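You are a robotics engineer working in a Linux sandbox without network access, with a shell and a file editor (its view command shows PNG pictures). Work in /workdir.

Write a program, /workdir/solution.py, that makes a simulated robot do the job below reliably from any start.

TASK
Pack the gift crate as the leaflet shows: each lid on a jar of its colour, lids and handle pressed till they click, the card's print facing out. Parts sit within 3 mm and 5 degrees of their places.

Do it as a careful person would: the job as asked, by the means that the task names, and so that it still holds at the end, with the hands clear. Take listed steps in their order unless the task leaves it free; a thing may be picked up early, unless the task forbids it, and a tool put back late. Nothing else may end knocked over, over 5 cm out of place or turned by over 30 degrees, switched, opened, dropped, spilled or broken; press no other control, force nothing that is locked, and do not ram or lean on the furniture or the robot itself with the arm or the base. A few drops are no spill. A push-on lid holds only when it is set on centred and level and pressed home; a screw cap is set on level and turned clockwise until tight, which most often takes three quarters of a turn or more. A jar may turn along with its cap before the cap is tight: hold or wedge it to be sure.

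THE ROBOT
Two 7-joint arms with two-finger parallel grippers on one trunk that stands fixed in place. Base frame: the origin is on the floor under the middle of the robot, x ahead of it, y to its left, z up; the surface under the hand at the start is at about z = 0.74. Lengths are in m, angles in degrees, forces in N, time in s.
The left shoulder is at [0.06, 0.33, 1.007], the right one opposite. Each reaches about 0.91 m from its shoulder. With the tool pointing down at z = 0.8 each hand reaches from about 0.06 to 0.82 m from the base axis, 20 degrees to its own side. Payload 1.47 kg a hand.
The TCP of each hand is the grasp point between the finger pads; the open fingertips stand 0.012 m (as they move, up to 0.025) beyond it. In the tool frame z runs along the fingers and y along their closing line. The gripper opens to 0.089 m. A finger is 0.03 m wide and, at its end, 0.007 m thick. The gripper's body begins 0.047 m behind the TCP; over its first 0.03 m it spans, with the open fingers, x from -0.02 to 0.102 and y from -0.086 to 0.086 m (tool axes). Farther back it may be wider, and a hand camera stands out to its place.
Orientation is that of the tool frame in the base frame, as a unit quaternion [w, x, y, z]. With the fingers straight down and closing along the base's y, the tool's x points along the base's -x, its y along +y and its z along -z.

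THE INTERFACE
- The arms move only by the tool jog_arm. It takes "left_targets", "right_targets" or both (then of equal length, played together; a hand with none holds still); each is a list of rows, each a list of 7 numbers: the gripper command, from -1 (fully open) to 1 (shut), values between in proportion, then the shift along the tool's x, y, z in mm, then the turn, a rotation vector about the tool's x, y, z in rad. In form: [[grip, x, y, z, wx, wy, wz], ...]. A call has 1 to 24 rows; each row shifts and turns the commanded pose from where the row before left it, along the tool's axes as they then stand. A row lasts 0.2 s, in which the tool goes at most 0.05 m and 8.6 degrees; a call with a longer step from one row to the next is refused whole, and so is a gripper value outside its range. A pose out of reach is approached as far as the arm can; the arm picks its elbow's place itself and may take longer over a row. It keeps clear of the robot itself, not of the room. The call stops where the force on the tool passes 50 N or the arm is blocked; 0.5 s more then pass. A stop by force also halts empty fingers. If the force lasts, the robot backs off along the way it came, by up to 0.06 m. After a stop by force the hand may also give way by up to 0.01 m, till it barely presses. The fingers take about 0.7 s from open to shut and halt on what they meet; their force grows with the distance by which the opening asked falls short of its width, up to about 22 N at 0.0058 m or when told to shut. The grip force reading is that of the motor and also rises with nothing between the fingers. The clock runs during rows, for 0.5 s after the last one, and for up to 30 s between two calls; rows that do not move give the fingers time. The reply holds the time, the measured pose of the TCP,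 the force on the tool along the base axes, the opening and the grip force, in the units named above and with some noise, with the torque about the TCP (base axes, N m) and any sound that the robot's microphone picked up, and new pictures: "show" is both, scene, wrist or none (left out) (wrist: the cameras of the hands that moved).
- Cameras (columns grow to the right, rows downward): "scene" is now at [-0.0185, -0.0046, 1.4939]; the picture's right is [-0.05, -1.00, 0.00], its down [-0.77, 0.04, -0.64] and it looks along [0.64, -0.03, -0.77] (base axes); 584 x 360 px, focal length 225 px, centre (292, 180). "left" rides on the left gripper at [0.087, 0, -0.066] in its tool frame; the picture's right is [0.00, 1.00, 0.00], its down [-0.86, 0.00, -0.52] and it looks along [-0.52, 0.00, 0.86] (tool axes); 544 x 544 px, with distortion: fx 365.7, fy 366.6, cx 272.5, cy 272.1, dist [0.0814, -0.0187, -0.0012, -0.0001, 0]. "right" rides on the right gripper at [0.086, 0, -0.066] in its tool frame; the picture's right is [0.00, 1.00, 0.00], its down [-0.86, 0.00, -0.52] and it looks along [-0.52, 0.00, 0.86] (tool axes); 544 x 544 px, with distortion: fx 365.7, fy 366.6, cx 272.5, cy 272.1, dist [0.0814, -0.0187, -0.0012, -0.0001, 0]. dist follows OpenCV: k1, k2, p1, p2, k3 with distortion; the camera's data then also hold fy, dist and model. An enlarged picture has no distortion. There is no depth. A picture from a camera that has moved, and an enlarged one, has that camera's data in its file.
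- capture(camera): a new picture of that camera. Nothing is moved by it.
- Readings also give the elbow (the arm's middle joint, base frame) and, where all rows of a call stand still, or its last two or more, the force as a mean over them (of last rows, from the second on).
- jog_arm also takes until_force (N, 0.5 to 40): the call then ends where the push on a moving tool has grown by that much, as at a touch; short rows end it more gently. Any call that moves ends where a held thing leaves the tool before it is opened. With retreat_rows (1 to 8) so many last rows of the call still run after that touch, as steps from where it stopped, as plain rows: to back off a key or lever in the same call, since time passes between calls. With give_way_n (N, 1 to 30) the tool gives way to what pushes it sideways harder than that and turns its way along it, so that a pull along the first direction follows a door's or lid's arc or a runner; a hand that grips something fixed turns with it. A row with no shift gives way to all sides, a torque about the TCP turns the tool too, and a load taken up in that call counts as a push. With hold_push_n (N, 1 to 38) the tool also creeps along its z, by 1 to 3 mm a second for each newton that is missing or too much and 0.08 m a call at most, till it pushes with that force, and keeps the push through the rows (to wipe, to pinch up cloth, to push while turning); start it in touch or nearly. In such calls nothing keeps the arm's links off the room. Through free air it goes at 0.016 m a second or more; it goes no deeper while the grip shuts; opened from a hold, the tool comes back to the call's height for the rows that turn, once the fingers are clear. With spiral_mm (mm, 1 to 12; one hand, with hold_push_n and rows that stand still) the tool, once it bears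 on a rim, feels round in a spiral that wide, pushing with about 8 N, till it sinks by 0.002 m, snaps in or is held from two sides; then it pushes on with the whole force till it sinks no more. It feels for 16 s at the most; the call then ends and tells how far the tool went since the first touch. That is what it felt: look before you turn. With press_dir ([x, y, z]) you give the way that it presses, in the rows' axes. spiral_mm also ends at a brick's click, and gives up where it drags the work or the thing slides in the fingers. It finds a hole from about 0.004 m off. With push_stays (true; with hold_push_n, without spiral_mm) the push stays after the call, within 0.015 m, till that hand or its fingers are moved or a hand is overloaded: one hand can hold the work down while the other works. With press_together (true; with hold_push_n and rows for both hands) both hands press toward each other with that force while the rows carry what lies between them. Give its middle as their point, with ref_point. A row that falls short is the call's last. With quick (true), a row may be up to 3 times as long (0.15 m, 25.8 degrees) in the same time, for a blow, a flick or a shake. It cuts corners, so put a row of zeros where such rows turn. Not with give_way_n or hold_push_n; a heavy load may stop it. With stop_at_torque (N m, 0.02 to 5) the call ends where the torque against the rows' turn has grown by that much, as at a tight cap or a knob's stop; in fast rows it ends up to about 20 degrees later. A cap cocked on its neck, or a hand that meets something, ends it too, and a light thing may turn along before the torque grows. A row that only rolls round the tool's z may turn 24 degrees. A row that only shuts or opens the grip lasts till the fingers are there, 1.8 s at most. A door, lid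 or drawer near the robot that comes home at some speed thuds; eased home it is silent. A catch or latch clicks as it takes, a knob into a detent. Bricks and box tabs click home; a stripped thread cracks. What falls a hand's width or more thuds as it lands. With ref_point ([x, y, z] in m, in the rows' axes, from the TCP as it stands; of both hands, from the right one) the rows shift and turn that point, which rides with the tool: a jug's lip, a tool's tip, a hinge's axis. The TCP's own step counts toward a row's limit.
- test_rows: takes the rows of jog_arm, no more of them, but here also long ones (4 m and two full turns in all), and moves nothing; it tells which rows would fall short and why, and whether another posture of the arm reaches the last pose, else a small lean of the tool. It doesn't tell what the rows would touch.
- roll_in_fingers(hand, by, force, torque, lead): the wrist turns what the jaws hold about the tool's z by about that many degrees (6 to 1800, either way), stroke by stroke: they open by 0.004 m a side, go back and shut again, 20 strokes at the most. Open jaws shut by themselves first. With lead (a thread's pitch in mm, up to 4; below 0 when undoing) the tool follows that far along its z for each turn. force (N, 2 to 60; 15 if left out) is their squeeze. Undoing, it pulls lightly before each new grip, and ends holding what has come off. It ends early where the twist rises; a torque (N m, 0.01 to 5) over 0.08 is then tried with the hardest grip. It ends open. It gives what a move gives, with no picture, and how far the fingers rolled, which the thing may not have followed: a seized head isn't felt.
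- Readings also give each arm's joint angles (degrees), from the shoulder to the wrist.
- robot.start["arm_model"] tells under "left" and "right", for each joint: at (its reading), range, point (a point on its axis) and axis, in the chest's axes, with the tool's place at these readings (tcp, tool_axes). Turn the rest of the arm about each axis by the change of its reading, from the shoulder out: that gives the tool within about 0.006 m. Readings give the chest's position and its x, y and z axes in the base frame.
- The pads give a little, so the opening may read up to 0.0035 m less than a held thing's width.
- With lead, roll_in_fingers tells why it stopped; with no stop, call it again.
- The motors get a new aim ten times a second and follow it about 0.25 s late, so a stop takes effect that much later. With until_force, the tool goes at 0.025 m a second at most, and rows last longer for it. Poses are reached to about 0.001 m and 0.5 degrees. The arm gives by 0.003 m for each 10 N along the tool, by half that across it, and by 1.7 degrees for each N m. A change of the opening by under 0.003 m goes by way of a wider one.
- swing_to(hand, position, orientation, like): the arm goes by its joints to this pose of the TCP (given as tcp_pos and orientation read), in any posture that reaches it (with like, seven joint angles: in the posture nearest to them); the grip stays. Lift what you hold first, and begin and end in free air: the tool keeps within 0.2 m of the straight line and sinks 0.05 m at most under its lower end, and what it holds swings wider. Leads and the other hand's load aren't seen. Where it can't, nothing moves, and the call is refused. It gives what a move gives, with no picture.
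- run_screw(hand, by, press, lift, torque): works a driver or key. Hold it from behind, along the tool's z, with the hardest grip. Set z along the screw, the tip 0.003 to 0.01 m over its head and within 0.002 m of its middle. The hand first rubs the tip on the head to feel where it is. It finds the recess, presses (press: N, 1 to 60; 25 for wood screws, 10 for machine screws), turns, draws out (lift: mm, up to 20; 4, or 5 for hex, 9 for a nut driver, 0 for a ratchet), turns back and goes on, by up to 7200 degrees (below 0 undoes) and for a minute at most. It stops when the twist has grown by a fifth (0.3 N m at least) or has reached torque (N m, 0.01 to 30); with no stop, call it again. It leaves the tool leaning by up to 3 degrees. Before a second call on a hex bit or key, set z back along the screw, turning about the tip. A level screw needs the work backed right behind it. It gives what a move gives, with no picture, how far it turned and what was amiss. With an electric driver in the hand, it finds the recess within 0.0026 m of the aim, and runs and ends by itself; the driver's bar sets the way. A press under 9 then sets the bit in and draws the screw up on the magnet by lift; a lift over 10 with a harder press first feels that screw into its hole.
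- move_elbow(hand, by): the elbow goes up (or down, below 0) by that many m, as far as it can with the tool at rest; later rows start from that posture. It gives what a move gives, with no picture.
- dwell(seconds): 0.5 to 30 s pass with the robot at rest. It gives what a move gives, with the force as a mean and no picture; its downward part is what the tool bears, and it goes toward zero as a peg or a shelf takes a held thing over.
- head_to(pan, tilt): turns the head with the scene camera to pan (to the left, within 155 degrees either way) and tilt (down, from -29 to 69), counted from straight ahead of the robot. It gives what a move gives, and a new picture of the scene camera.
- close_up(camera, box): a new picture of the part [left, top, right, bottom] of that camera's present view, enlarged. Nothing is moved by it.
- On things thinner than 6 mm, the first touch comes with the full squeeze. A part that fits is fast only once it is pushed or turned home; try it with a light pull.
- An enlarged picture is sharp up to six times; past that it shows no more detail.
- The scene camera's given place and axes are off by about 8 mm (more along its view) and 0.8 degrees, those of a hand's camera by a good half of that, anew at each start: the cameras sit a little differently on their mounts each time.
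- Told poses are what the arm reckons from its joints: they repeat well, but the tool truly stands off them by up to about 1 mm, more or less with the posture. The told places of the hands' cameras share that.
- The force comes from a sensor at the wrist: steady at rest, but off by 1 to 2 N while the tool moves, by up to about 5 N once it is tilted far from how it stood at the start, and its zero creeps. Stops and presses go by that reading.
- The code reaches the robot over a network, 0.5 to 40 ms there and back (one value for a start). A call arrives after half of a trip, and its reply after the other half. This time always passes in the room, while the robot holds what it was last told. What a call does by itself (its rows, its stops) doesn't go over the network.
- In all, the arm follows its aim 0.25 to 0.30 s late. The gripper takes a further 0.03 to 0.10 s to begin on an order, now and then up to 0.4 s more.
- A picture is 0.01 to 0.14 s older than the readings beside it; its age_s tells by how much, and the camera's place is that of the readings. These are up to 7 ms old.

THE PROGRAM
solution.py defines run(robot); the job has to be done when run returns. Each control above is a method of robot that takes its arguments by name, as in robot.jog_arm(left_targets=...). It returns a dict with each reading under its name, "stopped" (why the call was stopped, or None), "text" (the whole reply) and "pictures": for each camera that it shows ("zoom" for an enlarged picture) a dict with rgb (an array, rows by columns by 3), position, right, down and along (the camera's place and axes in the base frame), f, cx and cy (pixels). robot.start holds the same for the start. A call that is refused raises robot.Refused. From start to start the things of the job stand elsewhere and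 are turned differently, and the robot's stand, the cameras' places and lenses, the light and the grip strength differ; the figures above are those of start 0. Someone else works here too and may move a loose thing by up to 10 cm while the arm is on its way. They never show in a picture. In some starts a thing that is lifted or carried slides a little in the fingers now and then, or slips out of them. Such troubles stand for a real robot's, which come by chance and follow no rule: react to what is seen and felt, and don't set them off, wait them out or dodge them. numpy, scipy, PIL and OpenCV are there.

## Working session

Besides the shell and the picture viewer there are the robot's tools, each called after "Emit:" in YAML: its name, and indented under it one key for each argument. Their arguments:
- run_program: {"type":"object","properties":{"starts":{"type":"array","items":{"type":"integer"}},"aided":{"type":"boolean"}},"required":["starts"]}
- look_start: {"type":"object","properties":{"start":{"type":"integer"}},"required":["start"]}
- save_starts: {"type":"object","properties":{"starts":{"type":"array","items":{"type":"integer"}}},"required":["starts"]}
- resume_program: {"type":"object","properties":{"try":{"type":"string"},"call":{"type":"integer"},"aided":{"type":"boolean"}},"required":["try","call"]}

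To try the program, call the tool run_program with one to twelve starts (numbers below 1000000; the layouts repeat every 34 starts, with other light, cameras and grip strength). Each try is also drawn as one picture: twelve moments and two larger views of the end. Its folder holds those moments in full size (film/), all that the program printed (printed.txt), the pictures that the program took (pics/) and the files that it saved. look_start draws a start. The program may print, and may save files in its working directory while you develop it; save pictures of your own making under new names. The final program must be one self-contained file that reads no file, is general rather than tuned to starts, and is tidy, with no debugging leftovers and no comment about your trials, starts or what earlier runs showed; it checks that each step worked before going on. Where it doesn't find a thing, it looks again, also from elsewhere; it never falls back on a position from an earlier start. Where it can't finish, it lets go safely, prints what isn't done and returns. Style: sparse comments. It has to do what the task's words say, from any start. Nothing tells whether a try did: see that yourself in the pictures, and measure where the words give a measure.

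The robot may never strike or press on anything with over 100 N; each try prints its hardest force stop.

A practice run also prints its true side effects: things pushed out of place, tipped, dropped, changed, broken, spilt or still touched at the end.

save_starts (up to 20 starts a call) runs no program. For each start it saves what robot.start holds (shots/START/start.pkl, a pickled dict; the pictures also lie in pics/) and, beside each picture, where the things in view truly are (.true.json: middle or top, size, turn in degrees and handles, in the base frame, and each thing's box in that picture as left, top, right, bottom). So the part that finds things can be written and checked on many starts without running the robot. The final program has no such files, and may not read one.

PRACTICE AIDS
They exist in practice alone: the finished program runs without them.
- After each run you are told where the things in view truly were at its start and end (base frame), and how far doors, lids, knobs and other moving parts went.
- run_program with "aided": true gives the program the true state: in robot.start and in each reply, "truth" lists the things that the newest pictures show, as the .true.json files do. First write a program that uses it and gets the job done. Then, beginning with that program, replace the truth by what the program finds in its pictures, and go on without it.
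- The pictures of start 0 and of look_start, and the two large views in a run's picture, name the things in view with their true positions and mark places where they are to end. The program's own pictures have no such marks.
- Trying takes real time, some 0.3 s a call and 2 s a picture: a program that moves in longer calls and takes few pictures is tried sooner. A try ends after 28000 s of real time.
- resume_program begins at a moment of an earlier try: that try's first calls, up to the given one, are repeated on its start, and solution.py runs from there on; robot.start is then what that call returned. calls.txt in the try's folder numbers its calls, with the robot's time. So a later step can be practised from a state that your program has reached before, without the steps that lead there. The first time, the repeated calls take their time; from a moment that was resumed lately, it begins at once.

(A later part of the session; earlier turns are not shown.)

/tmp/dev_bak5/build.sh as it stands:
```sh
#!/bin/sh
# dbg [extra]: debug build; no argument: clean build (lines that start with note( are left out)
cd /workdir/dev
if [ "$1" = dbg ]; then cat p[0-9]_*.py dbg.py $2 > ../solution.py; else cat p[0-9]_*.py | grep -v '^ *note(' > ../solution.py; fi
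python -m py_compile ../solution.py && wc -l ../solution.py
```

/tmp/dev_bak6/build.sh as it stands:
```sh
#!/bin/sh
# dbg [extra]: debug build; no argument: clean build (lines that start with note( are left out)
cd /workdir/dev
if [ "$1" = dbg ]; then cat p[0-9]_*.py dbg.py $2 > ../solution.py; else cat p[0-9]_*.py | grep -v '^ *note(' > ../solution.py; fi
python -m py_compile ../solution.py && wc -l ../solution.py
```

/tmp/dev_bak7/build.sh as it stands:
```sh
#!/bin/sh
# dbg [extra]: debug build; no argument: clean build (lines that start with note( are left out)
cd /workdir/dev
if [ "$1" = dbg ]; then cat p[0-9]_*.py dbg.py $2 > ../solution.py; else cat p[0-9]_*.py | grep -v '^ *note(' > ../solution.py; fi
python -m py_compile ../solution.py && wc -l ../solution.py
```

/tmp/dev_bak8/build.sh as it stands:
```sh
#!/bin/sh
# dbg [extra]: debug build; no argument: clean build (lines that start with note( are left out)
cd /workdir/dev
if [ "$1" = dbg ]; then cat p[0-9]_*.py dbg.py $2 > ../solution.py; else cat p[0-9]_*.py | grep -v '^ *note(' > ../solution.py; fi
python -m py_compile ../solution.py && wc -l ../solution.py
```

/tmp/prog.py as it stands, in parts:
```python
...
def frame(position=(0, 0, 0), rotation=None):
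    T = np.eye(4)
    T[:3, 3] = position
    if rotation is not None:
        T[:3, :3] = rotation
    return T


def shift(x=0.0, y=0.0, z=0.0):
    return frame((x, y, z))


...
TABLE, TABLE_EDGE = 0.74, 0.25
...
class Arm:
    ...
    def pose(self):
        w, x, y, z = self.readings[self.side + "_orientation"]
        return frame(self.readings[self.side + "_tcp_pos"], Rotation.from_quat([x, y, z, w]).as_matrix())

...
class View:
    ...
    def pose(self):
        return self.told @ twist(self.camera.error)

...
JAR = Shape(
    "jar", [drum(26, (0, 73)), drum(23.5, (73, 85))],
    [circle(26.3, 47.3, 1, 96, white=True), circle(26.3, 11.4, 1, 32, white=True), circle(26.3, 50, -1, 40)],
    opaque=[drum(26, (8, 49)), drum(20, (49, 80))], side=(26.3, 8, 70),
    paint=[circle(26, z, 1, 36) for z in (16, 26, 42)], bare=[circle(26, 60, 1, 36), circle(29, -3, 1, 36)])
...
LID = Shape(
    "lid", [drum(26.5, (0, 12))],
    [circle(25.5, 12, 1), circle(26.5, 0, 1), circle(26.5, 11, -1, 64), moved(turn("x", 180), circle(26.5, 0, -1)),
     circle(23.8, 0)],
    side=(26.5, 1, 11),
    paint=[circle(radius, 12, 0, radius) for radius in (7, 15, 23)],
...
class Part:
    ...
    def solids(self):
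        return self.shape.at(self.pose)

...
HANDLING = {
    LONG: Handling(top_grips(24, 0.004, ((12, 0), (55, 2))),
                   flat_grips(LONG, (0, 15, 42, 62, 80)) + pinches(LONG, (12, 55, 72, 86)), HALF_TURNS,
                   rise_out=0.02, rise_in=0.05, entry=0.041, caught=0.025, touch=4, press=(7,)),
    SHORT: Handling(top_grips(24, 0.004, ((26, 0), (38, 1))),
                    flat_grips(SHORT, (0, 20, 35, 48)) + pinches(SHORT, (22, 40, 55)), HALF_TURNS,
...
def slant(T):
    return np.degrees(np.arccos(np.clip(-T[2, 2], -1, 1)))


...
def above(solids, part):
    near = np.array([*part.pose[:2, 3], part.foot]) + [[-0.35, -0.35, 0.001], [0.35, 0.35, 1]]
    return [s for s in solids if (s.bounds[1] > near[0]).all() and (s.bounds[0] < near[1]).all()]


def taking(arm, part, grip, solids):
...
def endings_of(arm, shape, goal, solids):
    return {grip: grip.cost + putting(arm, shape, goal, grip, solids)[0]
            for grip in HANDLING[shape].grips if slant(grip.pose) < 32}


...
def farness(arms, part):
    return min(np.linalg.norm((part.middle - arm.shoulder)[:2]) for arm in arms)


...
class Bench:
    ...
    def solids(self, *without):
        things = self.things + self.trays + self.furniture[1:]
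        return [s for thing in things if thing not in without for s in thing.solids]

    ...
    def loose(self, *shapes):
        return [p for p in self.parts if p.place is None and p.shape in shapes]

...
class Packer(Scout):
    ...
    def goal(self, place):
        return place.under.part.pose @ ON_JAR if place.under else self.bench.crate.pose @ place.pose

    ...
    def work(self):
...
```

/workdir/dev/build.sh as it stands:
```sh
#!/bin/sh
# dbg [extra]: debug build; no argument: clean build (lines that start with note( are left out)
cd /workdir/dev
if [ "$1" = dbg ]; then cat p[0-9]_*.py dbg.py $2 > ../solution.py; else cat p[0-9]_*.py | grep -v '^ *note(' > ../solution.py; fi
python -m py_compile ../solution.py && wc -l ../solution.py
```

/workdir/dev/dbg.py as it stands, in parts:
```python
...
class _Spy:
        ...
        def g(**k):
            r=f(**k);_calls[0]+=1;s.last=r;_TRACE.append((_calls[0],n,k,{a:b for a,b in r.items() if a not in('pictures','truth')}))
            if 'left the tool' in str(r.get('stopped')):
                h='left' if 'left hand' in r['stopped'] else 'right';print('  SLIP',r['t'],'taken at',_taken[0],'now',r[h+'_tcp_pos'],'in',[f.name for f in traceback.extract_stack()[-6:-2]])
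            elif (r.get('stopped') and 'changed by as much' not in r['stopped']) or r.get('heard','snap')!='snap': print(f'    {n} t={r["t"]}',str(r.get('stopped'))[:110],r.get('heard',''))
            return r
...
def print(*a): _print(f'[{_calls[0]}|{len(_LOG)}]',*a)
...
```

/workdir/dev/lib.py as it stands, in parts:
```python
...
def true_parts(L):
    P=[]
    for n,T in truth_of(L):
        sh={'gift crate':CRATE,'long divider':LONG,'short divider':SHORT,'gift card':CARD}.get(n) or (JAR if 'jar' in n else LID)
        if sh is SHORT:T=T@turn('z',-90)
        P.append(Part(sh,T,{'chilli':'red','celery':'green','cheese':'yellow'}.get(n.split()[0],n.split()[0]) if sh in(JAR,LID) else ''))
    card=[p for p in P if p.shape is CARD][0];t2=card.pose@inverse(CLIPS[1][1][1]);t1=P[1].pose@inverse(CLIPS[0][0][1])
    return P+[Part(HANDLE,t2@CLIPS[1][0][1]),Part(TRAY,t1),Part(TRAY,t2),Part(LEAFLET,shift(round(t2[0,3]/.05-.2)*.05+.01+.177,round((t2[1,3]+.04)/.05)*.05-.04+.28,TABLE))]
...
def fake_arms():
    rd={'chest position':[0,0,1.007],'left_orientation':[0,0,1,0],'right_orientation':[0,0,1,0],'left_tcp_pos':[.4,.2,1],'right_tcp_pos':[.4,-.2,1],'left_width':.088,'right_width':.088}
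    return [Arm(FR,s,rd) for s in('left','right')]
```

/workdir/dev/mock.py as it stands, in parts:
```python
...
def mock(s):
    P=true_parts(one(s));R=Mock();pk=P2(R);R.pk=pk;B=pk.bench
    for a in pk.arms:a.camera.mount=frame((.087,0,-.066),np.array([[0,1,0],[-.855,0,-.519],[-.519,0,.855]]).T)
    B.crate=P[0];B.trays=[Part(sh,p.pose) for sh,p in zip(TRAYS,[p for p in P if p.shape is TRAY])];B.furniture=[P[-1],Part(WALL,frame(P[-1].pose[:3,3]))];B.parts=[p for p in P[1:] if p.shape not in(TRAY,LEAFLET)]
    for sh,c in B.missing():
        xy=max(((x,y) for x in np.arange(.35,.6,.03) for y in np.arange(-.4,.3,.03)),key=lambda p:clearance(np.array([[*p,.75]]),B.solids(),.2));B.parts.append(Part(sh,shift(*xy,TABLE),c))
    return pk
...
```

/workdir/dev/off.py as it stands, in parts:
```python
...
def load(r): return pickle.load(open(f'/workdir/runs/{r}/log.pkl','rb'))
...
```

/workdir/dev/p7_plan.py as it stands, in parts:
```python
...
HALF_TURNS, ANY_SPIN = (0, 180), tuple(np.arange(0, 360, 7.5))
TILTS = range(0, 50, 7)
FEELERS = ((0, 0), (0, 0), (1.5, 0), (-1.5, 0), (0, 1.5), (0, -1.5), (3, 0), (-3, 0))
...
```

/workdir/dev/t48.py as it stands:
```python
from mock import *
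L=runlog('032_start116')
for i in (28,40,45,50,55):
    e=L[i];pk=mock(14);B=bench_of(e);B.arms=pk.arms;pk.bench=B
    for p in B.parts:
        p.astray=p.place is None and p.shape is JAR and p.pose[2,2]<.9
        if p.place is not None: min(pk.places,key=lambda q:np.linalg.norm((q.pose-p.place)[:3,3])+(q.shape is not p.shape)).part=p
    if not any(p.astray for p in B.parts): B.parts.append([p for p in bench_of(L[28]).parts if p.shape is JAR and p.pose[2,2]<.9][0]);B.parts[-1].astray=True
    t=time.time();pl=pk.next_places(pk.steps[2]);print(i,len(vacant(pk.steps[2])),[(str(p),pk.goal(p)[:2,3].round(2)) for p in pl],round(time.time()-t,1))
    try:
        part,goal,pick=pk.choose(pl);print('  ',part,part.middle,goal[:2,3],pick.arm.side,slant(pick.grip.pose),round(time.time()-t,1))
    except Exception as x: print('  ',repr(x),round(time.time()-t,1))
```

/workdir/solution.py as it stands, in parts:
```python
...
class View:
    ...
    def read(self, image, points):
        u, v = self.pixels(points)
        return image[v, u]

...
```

```bash
cd /workdir/dev; sed -i 's/p.astray=p.place is None and p.shape is JAR and p.pose\[2,2\]<.9/p.astray=bool(p.place is None and p.shape is JAR and p.pose[2,2]<.9)/' t48.py; cat >> t48.py <<'E'
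p=[p for p in B.parts if p.astray][0];so=B.solids(p);near=above(so,p);print(p.pose)
print({(a.side,round(slant(g.pose))):round(taking(a,p,g,near)[0],1) for a in pk.arms for g in HANDLING[JAR].rescue})
print([sorted(round(c,1) for c in endings_of(a,JAR,pk.goal(pl[0]),so).values())[:3] for a in pk.arms])
E
python t48.py
```

```text
28 5 [('yellow jar', array([ 0.77, -0.12])), ('green jar', array([ 0.7 , -0.19])), ('green jar', array([ 0.7 , -0.12])), ('red jar', array([ 0.64, -0.19])), ('red jar', array([ 0.64, -0.12]))] 1.2
   green jar [0.457  0.005  0.7825] [ 0.7012 -0.1864] right 0.0 3.8
40 5 [('yellow jar', array([ 0.77, -0.12])), ('green jar', array([ 0.7 , -0.19])), ('green jar', array([ 0.7 , -0.12])), ('red jar', array([ 0.64, -0.19])), ('red jar', array([ 0.64, -0.12]))] 1.1
   green jar [ 0.4537 -0.0071  0.7825] [ 0.7012 -0.1864] right 0.0 3.8
45 3 [('yellow jar', array([ 0.77, -0.12])), ('red jar', array([ 0.64, -0.18])), ('red jar', array([ 0.64, -0.12]))] 1.2
   red jar [ 0.6564 -0.0219  0.7825] [ 0.6373 -0.1842] right 0.0 4.2
50 2 [('yellow jar', array([ 0.77, -0.12])), ('red jar', array([ 0.64, -0.12]))] 0.5
   KeyError(Part(shape=Shape(name='tray', solids=[Solid(pose=array([[1.   , 0.   , 0.   , 0.   ],
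       [0.   , 1.   , 0.   , 0.   ],
       [0.   , 0.   , 1.   , 0.002],
       [0.   , 0.   , 0.   , 1.   ]]), half=array([0.14 , 0.125, 0.002]), round=False), Solid(pose=array([[1.    , 0.    , 0.    , 0.    ],
       [0.    , 1.    , 0.    , 0.1232],
       [0.    , 0.    , 1.    , 0.006 ],
       [0.    , 0.    , 0.    , 1.    ]]), half=array([0.14  , 0.0018, 0.006 ]), round=False), Solid(pose=array([[1.    , 0.    , 0.    , 0.1383],
       [0.    , 1.    , 0.    , 0.    ],
       [0.    , 0.    , 1.    , 0.006 ],
       [0.    , 0.    , 0.    , 1.    ]]), half=array([0.0018, 0.125 , 0.006 ]), round=False), Solid(pose=array([[ 1.    ,  0.    ,  0.    ,  0.    ],
       [ 0.    ,  1.    ,  0.    , -0.1232],
       [ 0.    ,  0.    ,  1.    ,  0.006 ],
       [ 0.    ,  0.    ,  0.    ,  1.    ]]), half=array([0.14  , 0.0018, 0.006 ]), round=False), Solid(pose=array([[ 1.    ,  0.    ,  0.    , -0.1383],
       [ 0.    ,  1.    ,  0.    ,  0.    ],
       [ 0.    ,  0.    ,  1.    ,  0.006 ],
       [ 0.    ,  0.    ,  0.    ,  1.    ]]), half=array([0.0018, 0.125 , 0.006 ]), round=False)], lines=[array([[-0.126 ,  0.125 ,  0.011 ,  1.    ,  0.    ,  0.    ,  0.    ,  0.    ,  0.    ,  0.    ],
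       [-0.1179,  0.125 ,  0.011 ,  1.    ,  0.    ,  0.    ,  0.    ,  0.    ,  0.    ,  0.    ],
       [-0.1097,  0.125 ,  0.011 ,  1.    ,  0.    ,  0.    ,  0.    ,  0.    ,  0.    ,  0.    ],
       [-0.1016,  0.125 ,  0.011 ,  1.    ,  0.    ,  0.    ,  0.    ,  0.    ,  0.    ,  0.    ],
       [-0.0935,  0.125 ,  0.011 ,  1.    ,  0.    ,  0.    ,  0.    ,  0.    ,  0.    ,  0.    ],
       [-0.0854,  0.125 ,  0.011 ,  1.    ,  0.    ,  0.    ,  0.    ,  0.    ,  0.    ,  0.    ],
       [-0.0772,  0.125 ,  0.011 ,  1.    ,  0.    ,  0.    ,  0.    ,  0.    ,  0.    ,  0.    ],
       [-0.0691,  0.125 ,  0.011 ,  1.    ,  0.    ,  0.    ,  0.    ,  0.    ,  0.    ,  0.    ],
       [-0.061 ,  0.125 ,  0.011 ,  1.    ,  0.    ,  0.    ,  0.    ,  0.    ,  0.    ,  0.    ],
       [-0.0528,  0.125 ,  0.011 ,  1.    ,  0.    ,  0.    ,  0.    ,  0.    ,  0.    ,  0.    ],
       [-0.0447,  0.125 ,  0.011 ,  1.    ,  0.    ,  0.    ,  0.    ,  0.    ,  0.    ,  0.    ],
       [-0.0366,  0.125 ,  0.011 ,  1.    ,  0.    ,  0.    ,  0.    ,  0.    ,  0.    ,  0.    ],
       [-0.0285,  0.125 ,  0.011 ,  1.    ,  0.    ,  0.    ,  0.    ,  0.    ,  0.    ,  0.    ],
       [-0.0203,  0.125 ,  0.011 ,  1.    ,  0.    ,  0.    ,  0.    ,  0.    ,  0.    ,  0.    ],
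       [-0.0122,  0.125 ,  0.011 ,  1.    ,  0.    ,  0.    ,  0.    ,  0.    ,  0.    ,  0.    ],
       [-0.0041,  0.125 ,  0.011 ,  1.    ,  0.    ,  0.    ,  0.    ,  0.    ,  0.    ,  0.    ],
       [ 0.0041,  0.125 ,  0.011 ,  1.    ,  0.    ,  0.    ,  0.    ,  0.    ,  0.    ,  0.    ],
       [ 0.0122,  0.125 ,  0.011 ,  1.    ,  0.    ,  0.    ,  0.    ,  0.    ,  0.    ,  0.    ],
       [ 0.0203,  0.125 ,  0.011 ,  1.    ,  0.    ,  0.    ,  0.    ,  0.    ,  0.    ,  0.    ],
       [ 0.0285,  0.125 ,  0.011 ,  1.    ,  0.    ,  0.    ,  0.    ,  0.    ,  0.    ,  0.    ],
       [ 0.0366,  0.125 ,  0.011 ,  1.    ,  0.    ,  0.    ,  0.    ,  0.    ,  0.    ,  0.    ],
       [ 0.0447,  0.125 ,  0.011 ,  1.    ,  0.    ,  0.    ,  0.    ,  0.    ,  0.    ,  0.    ],
       [ 0.0528,  0.125 ,  0.011 ,  1.    ,  0.    ,  0.    ,  0.    ,  0.    ,  0.    ,  0.    ],
       [ 0.061 ,  0.125 ,  0.011 ,  1.    ,  0.    ,  0.    ,  0.    ,  0.    ,  0.    ,  0.    ],
       [ 0.0691,  0.125 ,  0.011 ,  1.    ,  0.    ,  0.    ,  0.    ,  0.    ,  0.    ,  0.    ],
       [ 0.0772,  0.125 ,  0.011 ,  1.    ,  0.    ,  0.    ,  0.    ,  0.    ,  0.    ,  0.    ],
       [ 0.0854,  0.125 ,  0.011 ,  1.    ,  0.    ,  0.    ,  0.    ,  0.    ,  0.    ,  0.    ],
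       [ 0.0935,  0.125 ,  0.011 ,  1.    ,  0.    ,  0.    ,  0.    ,  0.    ,  0.    ,  0.    ],
       [ 0.1016,  0.125 ,  0.011 ,  1.    ,  0.    ,  0.    ,  0.    ,  0.    ,  0.    ,  0.    ],
       [ 0.1097,  0.125 ,  0.011 ,  1.    ,  0.    ,  0.    ,  0.    ,  0.    ,  0.    ,  0.    ],
       [ 0.1179,  0.125 ,  0.011 ,  1.    ,  0.    ,  0.    ,  0.    ,  0.    ,  0.    ,  0.    ],
       [ 0.126 ,  0.125 ,  0.011 ,  1.    ,  0.    ,  0.    ,  0.    ,  0.    ,  0.    ,  0.    ]]), array([[ 0.14  , -0.111 ,  0.011 ,  0.    ,  1.    ,  0.    ,  0.    ,  0.    ,  0.    ,  0.    ],
       [ 0.14  , -0.1028,  0.011 ,  0.    ,  1.    ,  0.    ,  0.    ,  0.    ,  0.    ,  0.    ],
       [ 0.14  , -0.0946,  0.011 ,  0.    ,  1.    ,  0.    ,  0.    ,  0.    ,  0.    ,  0.    ],
       [ 0.14  , -0.0863,  0.011 ,  0.    ,  1.    ,  0.    ,  0.    ,  0.    ,  0.    ,  0.    ],
       [ 0.14  , -0.0781,  0.011 ,  0.    ,  1.    ,  0.    ,  0.    ,  0.    ,  0.    ,  0.    ],
       [ 0.14  , -0.0699,  0.011 ,  0.    ,  1.    ,  0.    ,  0.    ,  0.    ,  0.    ,  0.    ],
       [ 0.14  , -0.0617,  0.011 ,  0.    ,  1.    ,  0.    ,  0.    ,  0.    ,  0.    ,  0.    ],
       [ 0.14  , -0.0534,  0.011 ,  0.    ,  1.    ,  0.    ,  0.    ,  0.    ,  0.    ,  0.    ],
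       [ 0.14  , -0.0452,  0.011 ,  0.    ,  1.    ,  0.    ,  0.    ,  0.    ,  0.    ,  0.    ],
       [ 0.14  , -0.037 ,  0.011 ,  0.    ,  1.    ,  0.    ,  0.    ,  0.    ,  0.    ,  0.    ],
       [ 0.14  , -0.0288,  0.011 ,  0.    ,  1.    ,  0.    ,  0.    ,  0.    ,  0.    ,  0.    ],
       [ 0.14  , -0.0206,  0.011 ,  0.    ,  1.    ,  0.    ,  0.    ,  0.    ,  0.    ,  0.    ],
       [ 0.14  , -0.0123,  0.011 ,  0.    ,  1.    ,  0.    ,  0.    ,  0.    ,  0.    ,  0.    ],
       [ 0.14  , -0.0041,  0.011 ,  0.    ,  1.    ,  0.    ,  0.    ,  0.    ,  0.    ,  0.    ],
       [ 0.14  ,  0.0041,  0.011 ,  0.    ,  1.    ,  0.    ,  0.    ,  0.    ,  0.    ,  0.    ],
       [ 0.14  ,  0.0123,  0.011 ,  0.    ,  1.    ,  0.    ,  0.    ,  0.    ,  0.    ,  0.    ],
       [ 0.14  ,  0.0206,  0.011 ,  0.    ,  1.    ,  0.    ,  0.    ,  0.    ,  0.    ,  0.    ],
       [ 0.14  ,  0.0288,  0.011 ,  0.    ,  1.    ,  0.    ,  0.    ,  0.    ,  0.    ,  0.    ],
       [ 0.14  ,  0.037 ,  0.011 ,  0.    ,  1.    ,  0.    ,  0.    ,  0.    ,  0.    ,  0.    ],
       [ 0.14  ,  0.0452,  0.011 ,  0.    ,  1.    ,  0.    ,  0.    ,  0.    ,  0.    ,  0.    ],
       [ 0.14  ,  0.0534,  0.011 ,  0.    ,  1.    ,  0.    ,  0.    ,  0.    ,  0.    ,  0.    ],
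       [ 0.14  ,  0.0617,  0.011 ,  0.    ,  1.    ,  0.    ,  0.    ,  0.    ,  0.    ,  0.    ],
       [ 0.14  ,  0.0699,  0.011 ,  0.    ,  1.    ,  0.    ,  0.    ,  0.    ,  0.    ,  0.    ],
       [ 0.14  ,  0.0781,  0.011 ,  0.    ,  1.    ,  0.    ,  0.    ,  0.    ,  0.    ,  0.    ],
       [ 0.14  ,  0.0863,  0.011 ,  0.    ,  1.    ,  0.    ,  0.    ,  0.    ,  0.    ,  0.    ],
       [ 0.14  ,  0.0946,  0.011 ,  0.    ,  1.    ,  0.    ,  0.    ,  0.    ,  0.    ,  0.    ],
       [ 0.14  ,  0.1028,  0.011 ,  0.    ,  1.    ,  0.    ,  0.    ,  0.    ,  0.    ,  0.    ],
       [ 0.14  ,  0.111 ,  0.011 ,  0.    ,  1.    ,  0.    ,  0.    ,  0.    ,  0.    ,  0.    ]]), array([[-0.126 , -0.125 ,  0.011 ,  1.    ,  0.    ,  0.    ,  0.    ,  0.    ,  0.    ,  0.    ],
       [-0.1179, -0.125 ,  0.011 ,  1.    ,  0.    ,  0.    ,  0.    ,  0.    ,  0.    ,  0.    ],
       [-0.1097, -0.125 ,  0.011 ,  1.    ,  0.    ,  0.    ,  0.    ,  0.    ,  0.    ,  0.    ],
       [-0.1016, -0.125 ,  0.011 ,  1.    ,  0.    ,  0.    ,  0.    ,  0.    ,  0.    ,  0.    ],
       [-0.0935, -0.125 ,  0.011 ,  1.    ,  0.    ,  0.    ,  0.    ,  0.    ,  0.    ,  0.    ],
       [-0.0854, -0.125 ,  0.011 ,  1.    ,  0.    ,  0.    ,  0.    ,  0.    ,  0.    ,  0.    ],
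       [-0.0772, -0.125 ,  0.011 ,  1.    ,  0.    ,  0.    ,  0.    ,  0.    ,  0.    ,  0.    ],
       [-0.0691, -0.125 ,  0.011 ,  1.    ,  0.    ,  0.    ,  0.    ,  0.    ,  0.    ,  0.    ],
       [-0.061 , -0.125 ,  0.011 ,  1.    ,  0.    ,  0.    ,  0.    ,  0.    ,  0.    ,  0.    ],
       [-0.0528, -0.125 ,  0.011 ,  1.    ,  0.    ,  0.    ,  0.    ,  0.    ,  0.    ,  0.    ],
       [-0.0447, -0.125 ,  0.011 ,  1.    ,  0.    ,  0.    ,  0.    ,  0.    ,  0.    ,  0.    ],
       [-0.0366, -0.125 ,  0.011 ,  1.    ,  0.    ,  0.    ,  0.    ,  0.    ,  0.    ,  0.    ],
       [-0.0285, -0.125 ,  0.011 ,  1.    ,  0.    ,  0.    ,  0.    ,  0.    ,  0.    ,  0.    ],
       [-0.0203, -0.125 ,  0.011 ,  1.    ,  0.    ,  0.    ,  0.    ,  0.    ,  0.    ,  0.    ],
       [-0.0122, -0.125 ,  0.011 ,  1.    ,  0.    ,  0.    ,  0.    ,  0.    ,  0.    ,  0.    ],
       [-0.0041, -0.125 ,  0.011 ,  1.    ,  0.    ,  0.    ,  0.    ,  0.    ,  0.    ,  0.    ],
       [ 0.0041, -0.125 ,  0.011 ,  1.    ,  0.    ,  0.    ,  0.    ,  0.    ,  0.    ,  0.    ],
       [ 0.0122, -0.125 ,  0.011 ,  1.    ,  0.    ,  0.    ,  0.    ,  0.    ,  0.    ,  0.    ],
       [ 0.0203, -0.125 ,  0.011 ,  1.    ,  0.    ,  0.    ,  0.    ,  0.    ,  0.    ,  0.    ],
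       [ 0.0285, -0.125 ,  0.011 ,  1.    ,  0.    ,  0.    ,  0.    ,  0.    ,  0.    ,  0.    ],
       [ 0.0366, -0.125 ,  0.011 ,  1.    ,  0.    ,  0.    ,  0.    ,  0.    ,  0.    ,  0.    ],
       [ 0.0447, -0.125 ,  0.011 ,  1.    ,  0.    ,  0.    ,  0.    ,  0.    ,  0.    ,  0.    ],
       [ 0.0528, -0.125 ,  0.011 ,  1.    ,  0.    ,  0.    ,  0.    ,  0.    ,  0.    ,  0.    ],
       [ 0.061 , -0.125 ,  0.011 ,  1.    ,  0.    ,  0.    ,  0.    ,  0.    ,  0.    ,  0.    ],
       [ 0.0691, -0.125 ,  0.011 ,  1.    ,  0.    ,  0.    ,  0.    ,  0.    ,  0.    ,  0.    ],
       [ 0.0772, -0.125 ,  0.011 ,  1.    ,  0.    ,  0.    ,  0.    ,  0.    ,  0.    ,  0.    ],
       [ 0.0854, -0.125 ,  0.011 ,  1.    ,  0.    ,  0.    ,  0.    ,  0.    ,  0.    ,  0.    ],
       [ 0.0935, -0.125 ,  0.011 ,  1.    ,  0.    ,  0.    ,  0.    ,  0.    ,  0.    ,  0.    ],
       [ 0.1016, -0.125 ,  0.011 ,  1.    ,  0.    ,  0.    ,  0.    ,  0.    ,  0.    ,  0.    ],
       [ 0.1097, -0.125 ,  0.011 ,  1.    ,  0.    ,  0.    ,  0.    ,  0.    ,  0.    ,  0.    ],
       [ 0.1179, -0.125 ,  0.011 ,  1.    ,  0.    ,  0.    ,  0.    ,  0.    ,  0.    ,  0.    ],
       [ 0.126 , -0.125 ,  0.011 ,  1.    ,  0.    ,  0.    ,  0.    ,  0.    ,  0.    ,  0.    ]]), array([[-0.14  , -0.111 ,  0.011 ,  0.    ,  1.    ,  0.    ,  0.    ,  0.    ,  0.    ,  0.    ],
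       [-0.14  , -0.1028,  0.011 ,  0.    ,  1.    ,  0.    ,  0.    ,  0.    ,  0.    ,  0.    ],
       [-0.14  , -0.0946,  0.011 ,  0.    ,  1.    ,  0.    ,  0.    ,  0.    ,  0.    ,  0.    ],
       [-0.14  , -0.0863,  0.011 ,  0.    ,  1.    ,  0.    ,  0.    ,  0.    ,  0.    ,  0.    ],
       [-0.14  , -0.0781,  0.011 ,  0.    ,  1.    ,  0.    ,  0.    ,  0.    ,  0.    ,  0.    ],
       [-0.14  , -0.0699,  0.011 ,  0.    ,  1.    ,  0.    ,  0.    ,  0.    ,  0.    ,  0.    ],
       [-0.14  , -0.0617,  0.011 ,  0.    ,  1.    ,  0.    ,  0.    ,  0.    ,  0.    ,  0.    ],
       [-0.14  , -0.0534,  0.011 ,  0.    ,  1.    ,  0.    ,  0.    ,  0.    ,  0.    ,  0.    ],
       [-0.14  , -0.0452,  0.011 ,  0.    ,  1.    ,  0.    ,  0.    ,  0.    ,  0.    ,  0.    ],
       [-0.14  , -0.037 ,  0.011 ,  0.    ,  1.    ,  0.    ,  0.    ,  0.    ,  0.    ,  0.    ],
       [-0.14  , -0.0288,  0.011 ,  0.    ,  1.    ,  0.    ,  0.    ,  0.    ,  0.    ,  0.    ],
       [-0.14  , -0.0206,  0.011 ,  0.    ,  1.    ,  0.    ,  0.    ,  0.    ,  0.    ,  0.    ],
       [-0.14  , -0.0123,  0.011 ,  0.    ,  1.    ,  0.    ,  0.    ,  0.    ,  0.    ,  0.    ],
       [-0.14  , -0.0041,  0.011 ,  0.    ,  1.    ,  0.    ,  0.    ,  0.    ,  0.    ,  0.    ],
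       [-0.14  ,  0.0041,  0.011 ,  0.    ,  1.    ,  0.    ,  0.    ,  0.    ,  0.    ,  0.    ],
       [-0.14  ,  0.0123,  0.011 ,  0.    ,  1.    ,  0.    ,  0.    ,  0.    ,  0.    ,  0.    ],
       [-0.14  ,  0.0206,  0.011 ,  0.    ,  1.    ,  0.    ,  0.    ,  0.    ,  0.    ,  0.    ],
       [-0.14  ,  0.0288,  0.011 ,  0.    ,  1.    ,  0.    ,  0.    ,  0.    ,  0.    ,  0.    ],
       [-0.14  ,  0.037 ,  0.011 ,  0.    ,  1.    ,  0.    ,  0.    ,  0.    ,  0.    ,  0.    ],
       [-0.14  ,  0.0452,  0.011 ,  0.    ,  1.    ,  0.    ,  0.    ,  0.    ,  0.    ,  0.    ],
       [-0.14  ,  0.0534,  0.011 ,  0.    ,  1.    ,  0.    ,  0.    ,  0.    ,  0.    ,  0.    ],
       [-0.14  ,  0.0617,  0.011 ,  0.    ,  1.    ,  0.    ,  0.    ,  0.    ,  0.    ,  0.    ],
       [-0.14  ,  0.0699,  0.011 ,  0.    ,  1.    ,  0.    ,  0.    ,  0.    ,  0.    ,  0.    ],
       [-0.14  ,  0.0781,  0.011 ,  0.    ,  1.    ,  0.    ,  0.    ,  0.    ,  0.    ,  0.    ],
       [-0.14  ,  0.0863,  0.011 ,  0.    ,  1.    ,  0.    ,  0.    ,  0.    ,  0.    ,  0.    ],
       [-0.14  ,  0.0946,  0.011 ,  0.    ,  1.    ,  0.    ,  0.    ,  0.    ,  0.    ,  0.    ],
       [-0.14  ,  0.1028,  0.011 ,  0.    ,  1.    ,  0.    ,  0.    ,  0.    ,  0.    ,  0.    ],
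       [-0.14  ,  0.111 ,  0.011 ,  0.    ,  1.    ,  0.    ,  0.    ,  0.    ,  0.    ,  0.    ]])], marks=None, opaque=None, side=None, paint=None, bare=None), pose=array([[ 1.    ,  0.0015, -0.0001,  0.6605],
       [-0.0015,  1.    , -0.    ,  0.1719],
       [ 0.0001,  0.    ,  1.    ,  0.74  ],
       [ 0.    ,  0.    ,  0.    ,  1.    ]]), colour='', quality=1.0, blur=0.01, place=None, tray=None, astray=False)) 5.4
55 1 [('yellow jar', array([ 0.77, -0.12]))] 0.0
   TypeError("Mock.jog_arm() got an unexpected keyword argument 'hold_push_n'") 8.3
[[ 0.6914 -0.0936  0.7164  0.7571]
 [-0.7072  0.115   0.6976 -0.0661]
 [-0.1477 -0.9889  0.0133  0.766 ]
 [ 0.      0.      0.      1.    ]]
{('left', 45): inf, ('left', 55): inf, ('left', 65): inf, ('left', 80): inf, ('left', 90): inf, ('left', 105): inf, ('left', 120): inf, ('left', 135): inf, ('right', 45): inf, ('right', 55): inf, ('right', 65): inf, ('right', 80): inf, ('right', 90): inf, ('right', 105): inf, ('right', 120): inf, ('right', 135): inf}
[[inf, inf, inf], [np.float64(8.1), inf, inf]]
```

```bash
cd /workdir/dev; cat > t49.py <<'E'
from lib import *
arms=fake_arms()
def reach(shape,d,ang,wall=None):
    a=arms[1];T=frame(a.shoulder*[1,1,0]+[d*np.cos(np.radians(ang)),d*np.sin(np.radians(ang)),TABLE]);p=Part(shape,T)
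    return min((g.cost+taking(a,p,g,[])[0],round(slant(g.pose))) for g in HANDLING[shape].grips)
for sh in (JAR,LID):
    print(sh.name,[(d,np.round(reach(sh,d,0),1).tolist()) for d in (.8,.83,.85,.86,.87,.88,.89,.9,.91)])
import glob,re
far=[]
for f in glob.glob('/workdir/runs/01[123]_start*'):
    P=true_parts(pickle.load(open(f+'/log.pkl','rb')))
    far+=[(round(farness(arms,p),3),p.shape.name,p.pose[:2,3].round(2).tolist(),round(P[-1].pose[0,3],2)) for p in P if p.shape in(JAR,LID)]
print(sorted(far)[::-1][:22]);print(sorted(far)[:8])
E
python t49.py
```

```text
jar [(0.8, [6.5, 21.0]), (0.83, [13.2, 35.0]), (0.85, [14.5, 35.0]), (0.86, [19.4, 42.0]), (0.87, [25.7, 49.0]), (0.88, [inf, 0.0]), (0.89, [inf, 0.0]), (0.9, [inf, 0.0]), (0.91, [inf, 0.0])]
lid [(0.8, [13.0, 28.0]), (0.83, [20.5, 35.0]), (0.85, [29.1, 42.0]), (0.86, [29.8, 42.0]), (0.87, [39.6, 49.0]), (0.88, [inf, 0.0]), (0.89, [inf, 0.0]), (0.9, [inf, 0.0]), (0.91, [inf, 0.0])]
[(np.float64(0.858), 'lid', [0.91, -0.41], np.float64(0.84)), (np.float64(0.85), 'jar', [0.91, 0.26], np.float64(0.84)), (np.float64(0.846), 'jar', [0.9, 0.2], np.float64(0.84)), (np.float64(0.841), 'jar', [0.9, 0.3], np.float64(0.79)), (np.float64(0.84), 'lid', [0.9, -0.29], np.float64(0.84)), (np.float64(0.837), 'lid', [0.89, -0.22], np.float64(0.79)), (np.float64(0.81), 'jar', [0.86, 0.22], np.float64(0.79)), (np.float64(0.807), 'jar', [0.87, 0.3], np.float64(0.84)), (np.float64(0.806), 'jar', [0.87, 0.33], np.float64(0.79)), (np.float64(0.797), 'lid', [0.86, -0.34], np.float64(0.79)), (np.float64(0.788), 'jar', [0.84, 0.23], np.float64(0.84)), (np.float64(0.787), 'lid', [0.84, -0.45], np.float64(0.84)), (np.float64(0.784), 'jar', [0.77, 0.0], np.float64(0.84)), (np.float64(0.783), 'lid', [0.84, -0.41], np.float64(0.84)), (np.float64(0.78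), 'jar', [0.84, 0.33], np.float64(0.79)), (np.float64(0.779), 'lid', [0.83, -0.22], np.float64(0.79)), (np.float64(0.778), 'lid', [0.83, -0.44], np.float64(0.84)), (np.float64(0.768), 'jar', [0.76, -0.02], np.float64(0.84)), (np.float64(0.751), 'lid', [0.81, -0.31], np.float64(0.79)), (np.float64(0.749), 'lid', [0.77, -0.1], np.float64(0.84)), (np.float64(0.748), 'jar', [0.81, 0.28], np.float64(0.79)), (np.float64(0.746), 'jar', [0.74, -0.01], np.float64(0.84))]
[(np.float64(0.248), 'jar', [0.3, 0.26], np.float64(0.79)), (np.float64(0.257), 'jar', [0.3, 0.23], np.float64(0.79)), (np.float64(0.268), 'lid', [0.31, -0.23], np.float64(0.79)), (np.float64(0.274), 'lid', [0.32, -0.24], np.float64(0.79)), (np.float64(0.275), 'lid', [0.34, -0.34], np.float64(0.79)), (np.float64(0.284), 'jar', [0.32, 0.23], np.float64(0.79)), (np.float64(0.294), 'lid', [0.32, -0.2], np.float64(0.79)), (np.float64(0.295), 'jar', [0.32, 0.2], np.float64(0.79))]
```

```bash
cd /workdir/dev; sed -i 's/^TILTS = range(0, 50, 7)/TILTS = range(0, 64, 7)/' p7_plan.py; sed -i '/^import glob,re/,$d' t49.py; python t49.py; cat > t50.py <<'E'
from mock import *
for s,mv in ((51,{LID:(.945,-.40),JAR:(.945,.26)}),(50,{LID:(.90,-.58),JAR:(.94,.38)})):
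    pk=mock(s);B=pk.bench
    for sh,xy in mv.items():
        p=max(B.loose(sh),key=lambda p:p.pose[0,3]);p.pose=shift(*xy,TABLE);print(p,farness(pk.arms,p))
    t=time.time()
    try: pk.work()
    except Trouble as x: print(x)
    print(s,pk.robot.n,round(time.time()-t))
E
python t50.py | grep -v show | uniq -c
```

```text
jar [(0.8, [6.5, 21.0]), (0.83, [13.2, 35.0]), (0.85, [14.5, 35.0]), (0.86, [19.4, 42.0]), (0.87, [25.7, 49.0]), (0.88, [33.2, 56.0]), (0.89, [inf, 0.0]), (0.9, [inf, 0.0]), (0.91, [inf, 0.0])]
lid [(0.8, [13.0, 28.0]), (0.83, [20.5, 35.0]), (0.85, [29.1, 42.0]), (0.86, [29.8, 42.0]), (0.87, [39.6, 49.0]), (0.88, [64.1, 63.0]), (0.89, [inf, 0.0]), (0.9, [inf, 0.0]), (0.91, [inf, 0.0])]
      1 green lid 0.8877640452282353
      1 green jar 0.8877640452282353
     10 Trying again: no jar is in sight and in reach.
      1 too many tries
      1 51 237 212
      1 green lid 0.8764131445842196
      1 red jar 0.8814193099768123
      1 50 508 44
```

```bash
cd /workdir/dev; ./build.sh; cd ..; awk 'length>120{print FILENAME": "FNR}' solution.py; grep -n "note(" solution.py | grep -v "\.note(\|def note"; python - <<'E'
import ast,re
s=open('/workdir/solution.py').read();t=ast.parse(s)
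names=set()
for n in ast.walk(t):
    if isinstance(n,(ast.FunctionDef,ast.ClassDef)): names.add(n.name)
for n in t.body:
    if isinstance(n,ast.Assign):
        for x in ast.walk(n.targets[0]):
            if isinstance(x,ast.Name): names.add(x.id)
print([n for n in names if len(re.findall(r'\b'+n+r'\b',s))<2])
E
grep -n "#" solution.py | grep -v "# ----"; cp solution.py /tmp/solution_v033.py; cp -r dev /tmp/dev_bak9
```

```text
2287 ../solution.py
['run']
591:    marks: list = None      # lines that tell which way up it is
593:    side: tuple = None      # radius and heights of a round part's wall
594:    paint: list = None      # rings that show its colour
595:    bare: list = None       # rings that do not
710:    place: np.ndarray = None    # its pose in the crate's axes, once it is packed
711:    tray: "Part" = None         # the tray in whose clip it stands
712:    astray: bool = False        # it has fallen, and may lie in any way
1105:    leans: tuple = (0,)     # at which the fingers may come to a plate; shutting them straightens it
1106:    shallow: bool = False   # the fingertips have to come right down to what the part lies on
1107:    rough: bool = False     # it leaves in doubt how the part sits
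1124:    rescue: list        # grips for a part that has fallen over
1125:    spins: tuple        # turns about its upright that leave the part the same
1126:    rise_out: float     # straight lift out of its spot
1127:    rise_in: float      # straight descent into its place
1128:    entry: float        # height over its place at which it first meets it
1129:    caught: float       # height under which it has surely gone in
1964:            arm.lift(0.03, 0.004)   # a leaning plate straightens only once its foot is free
```

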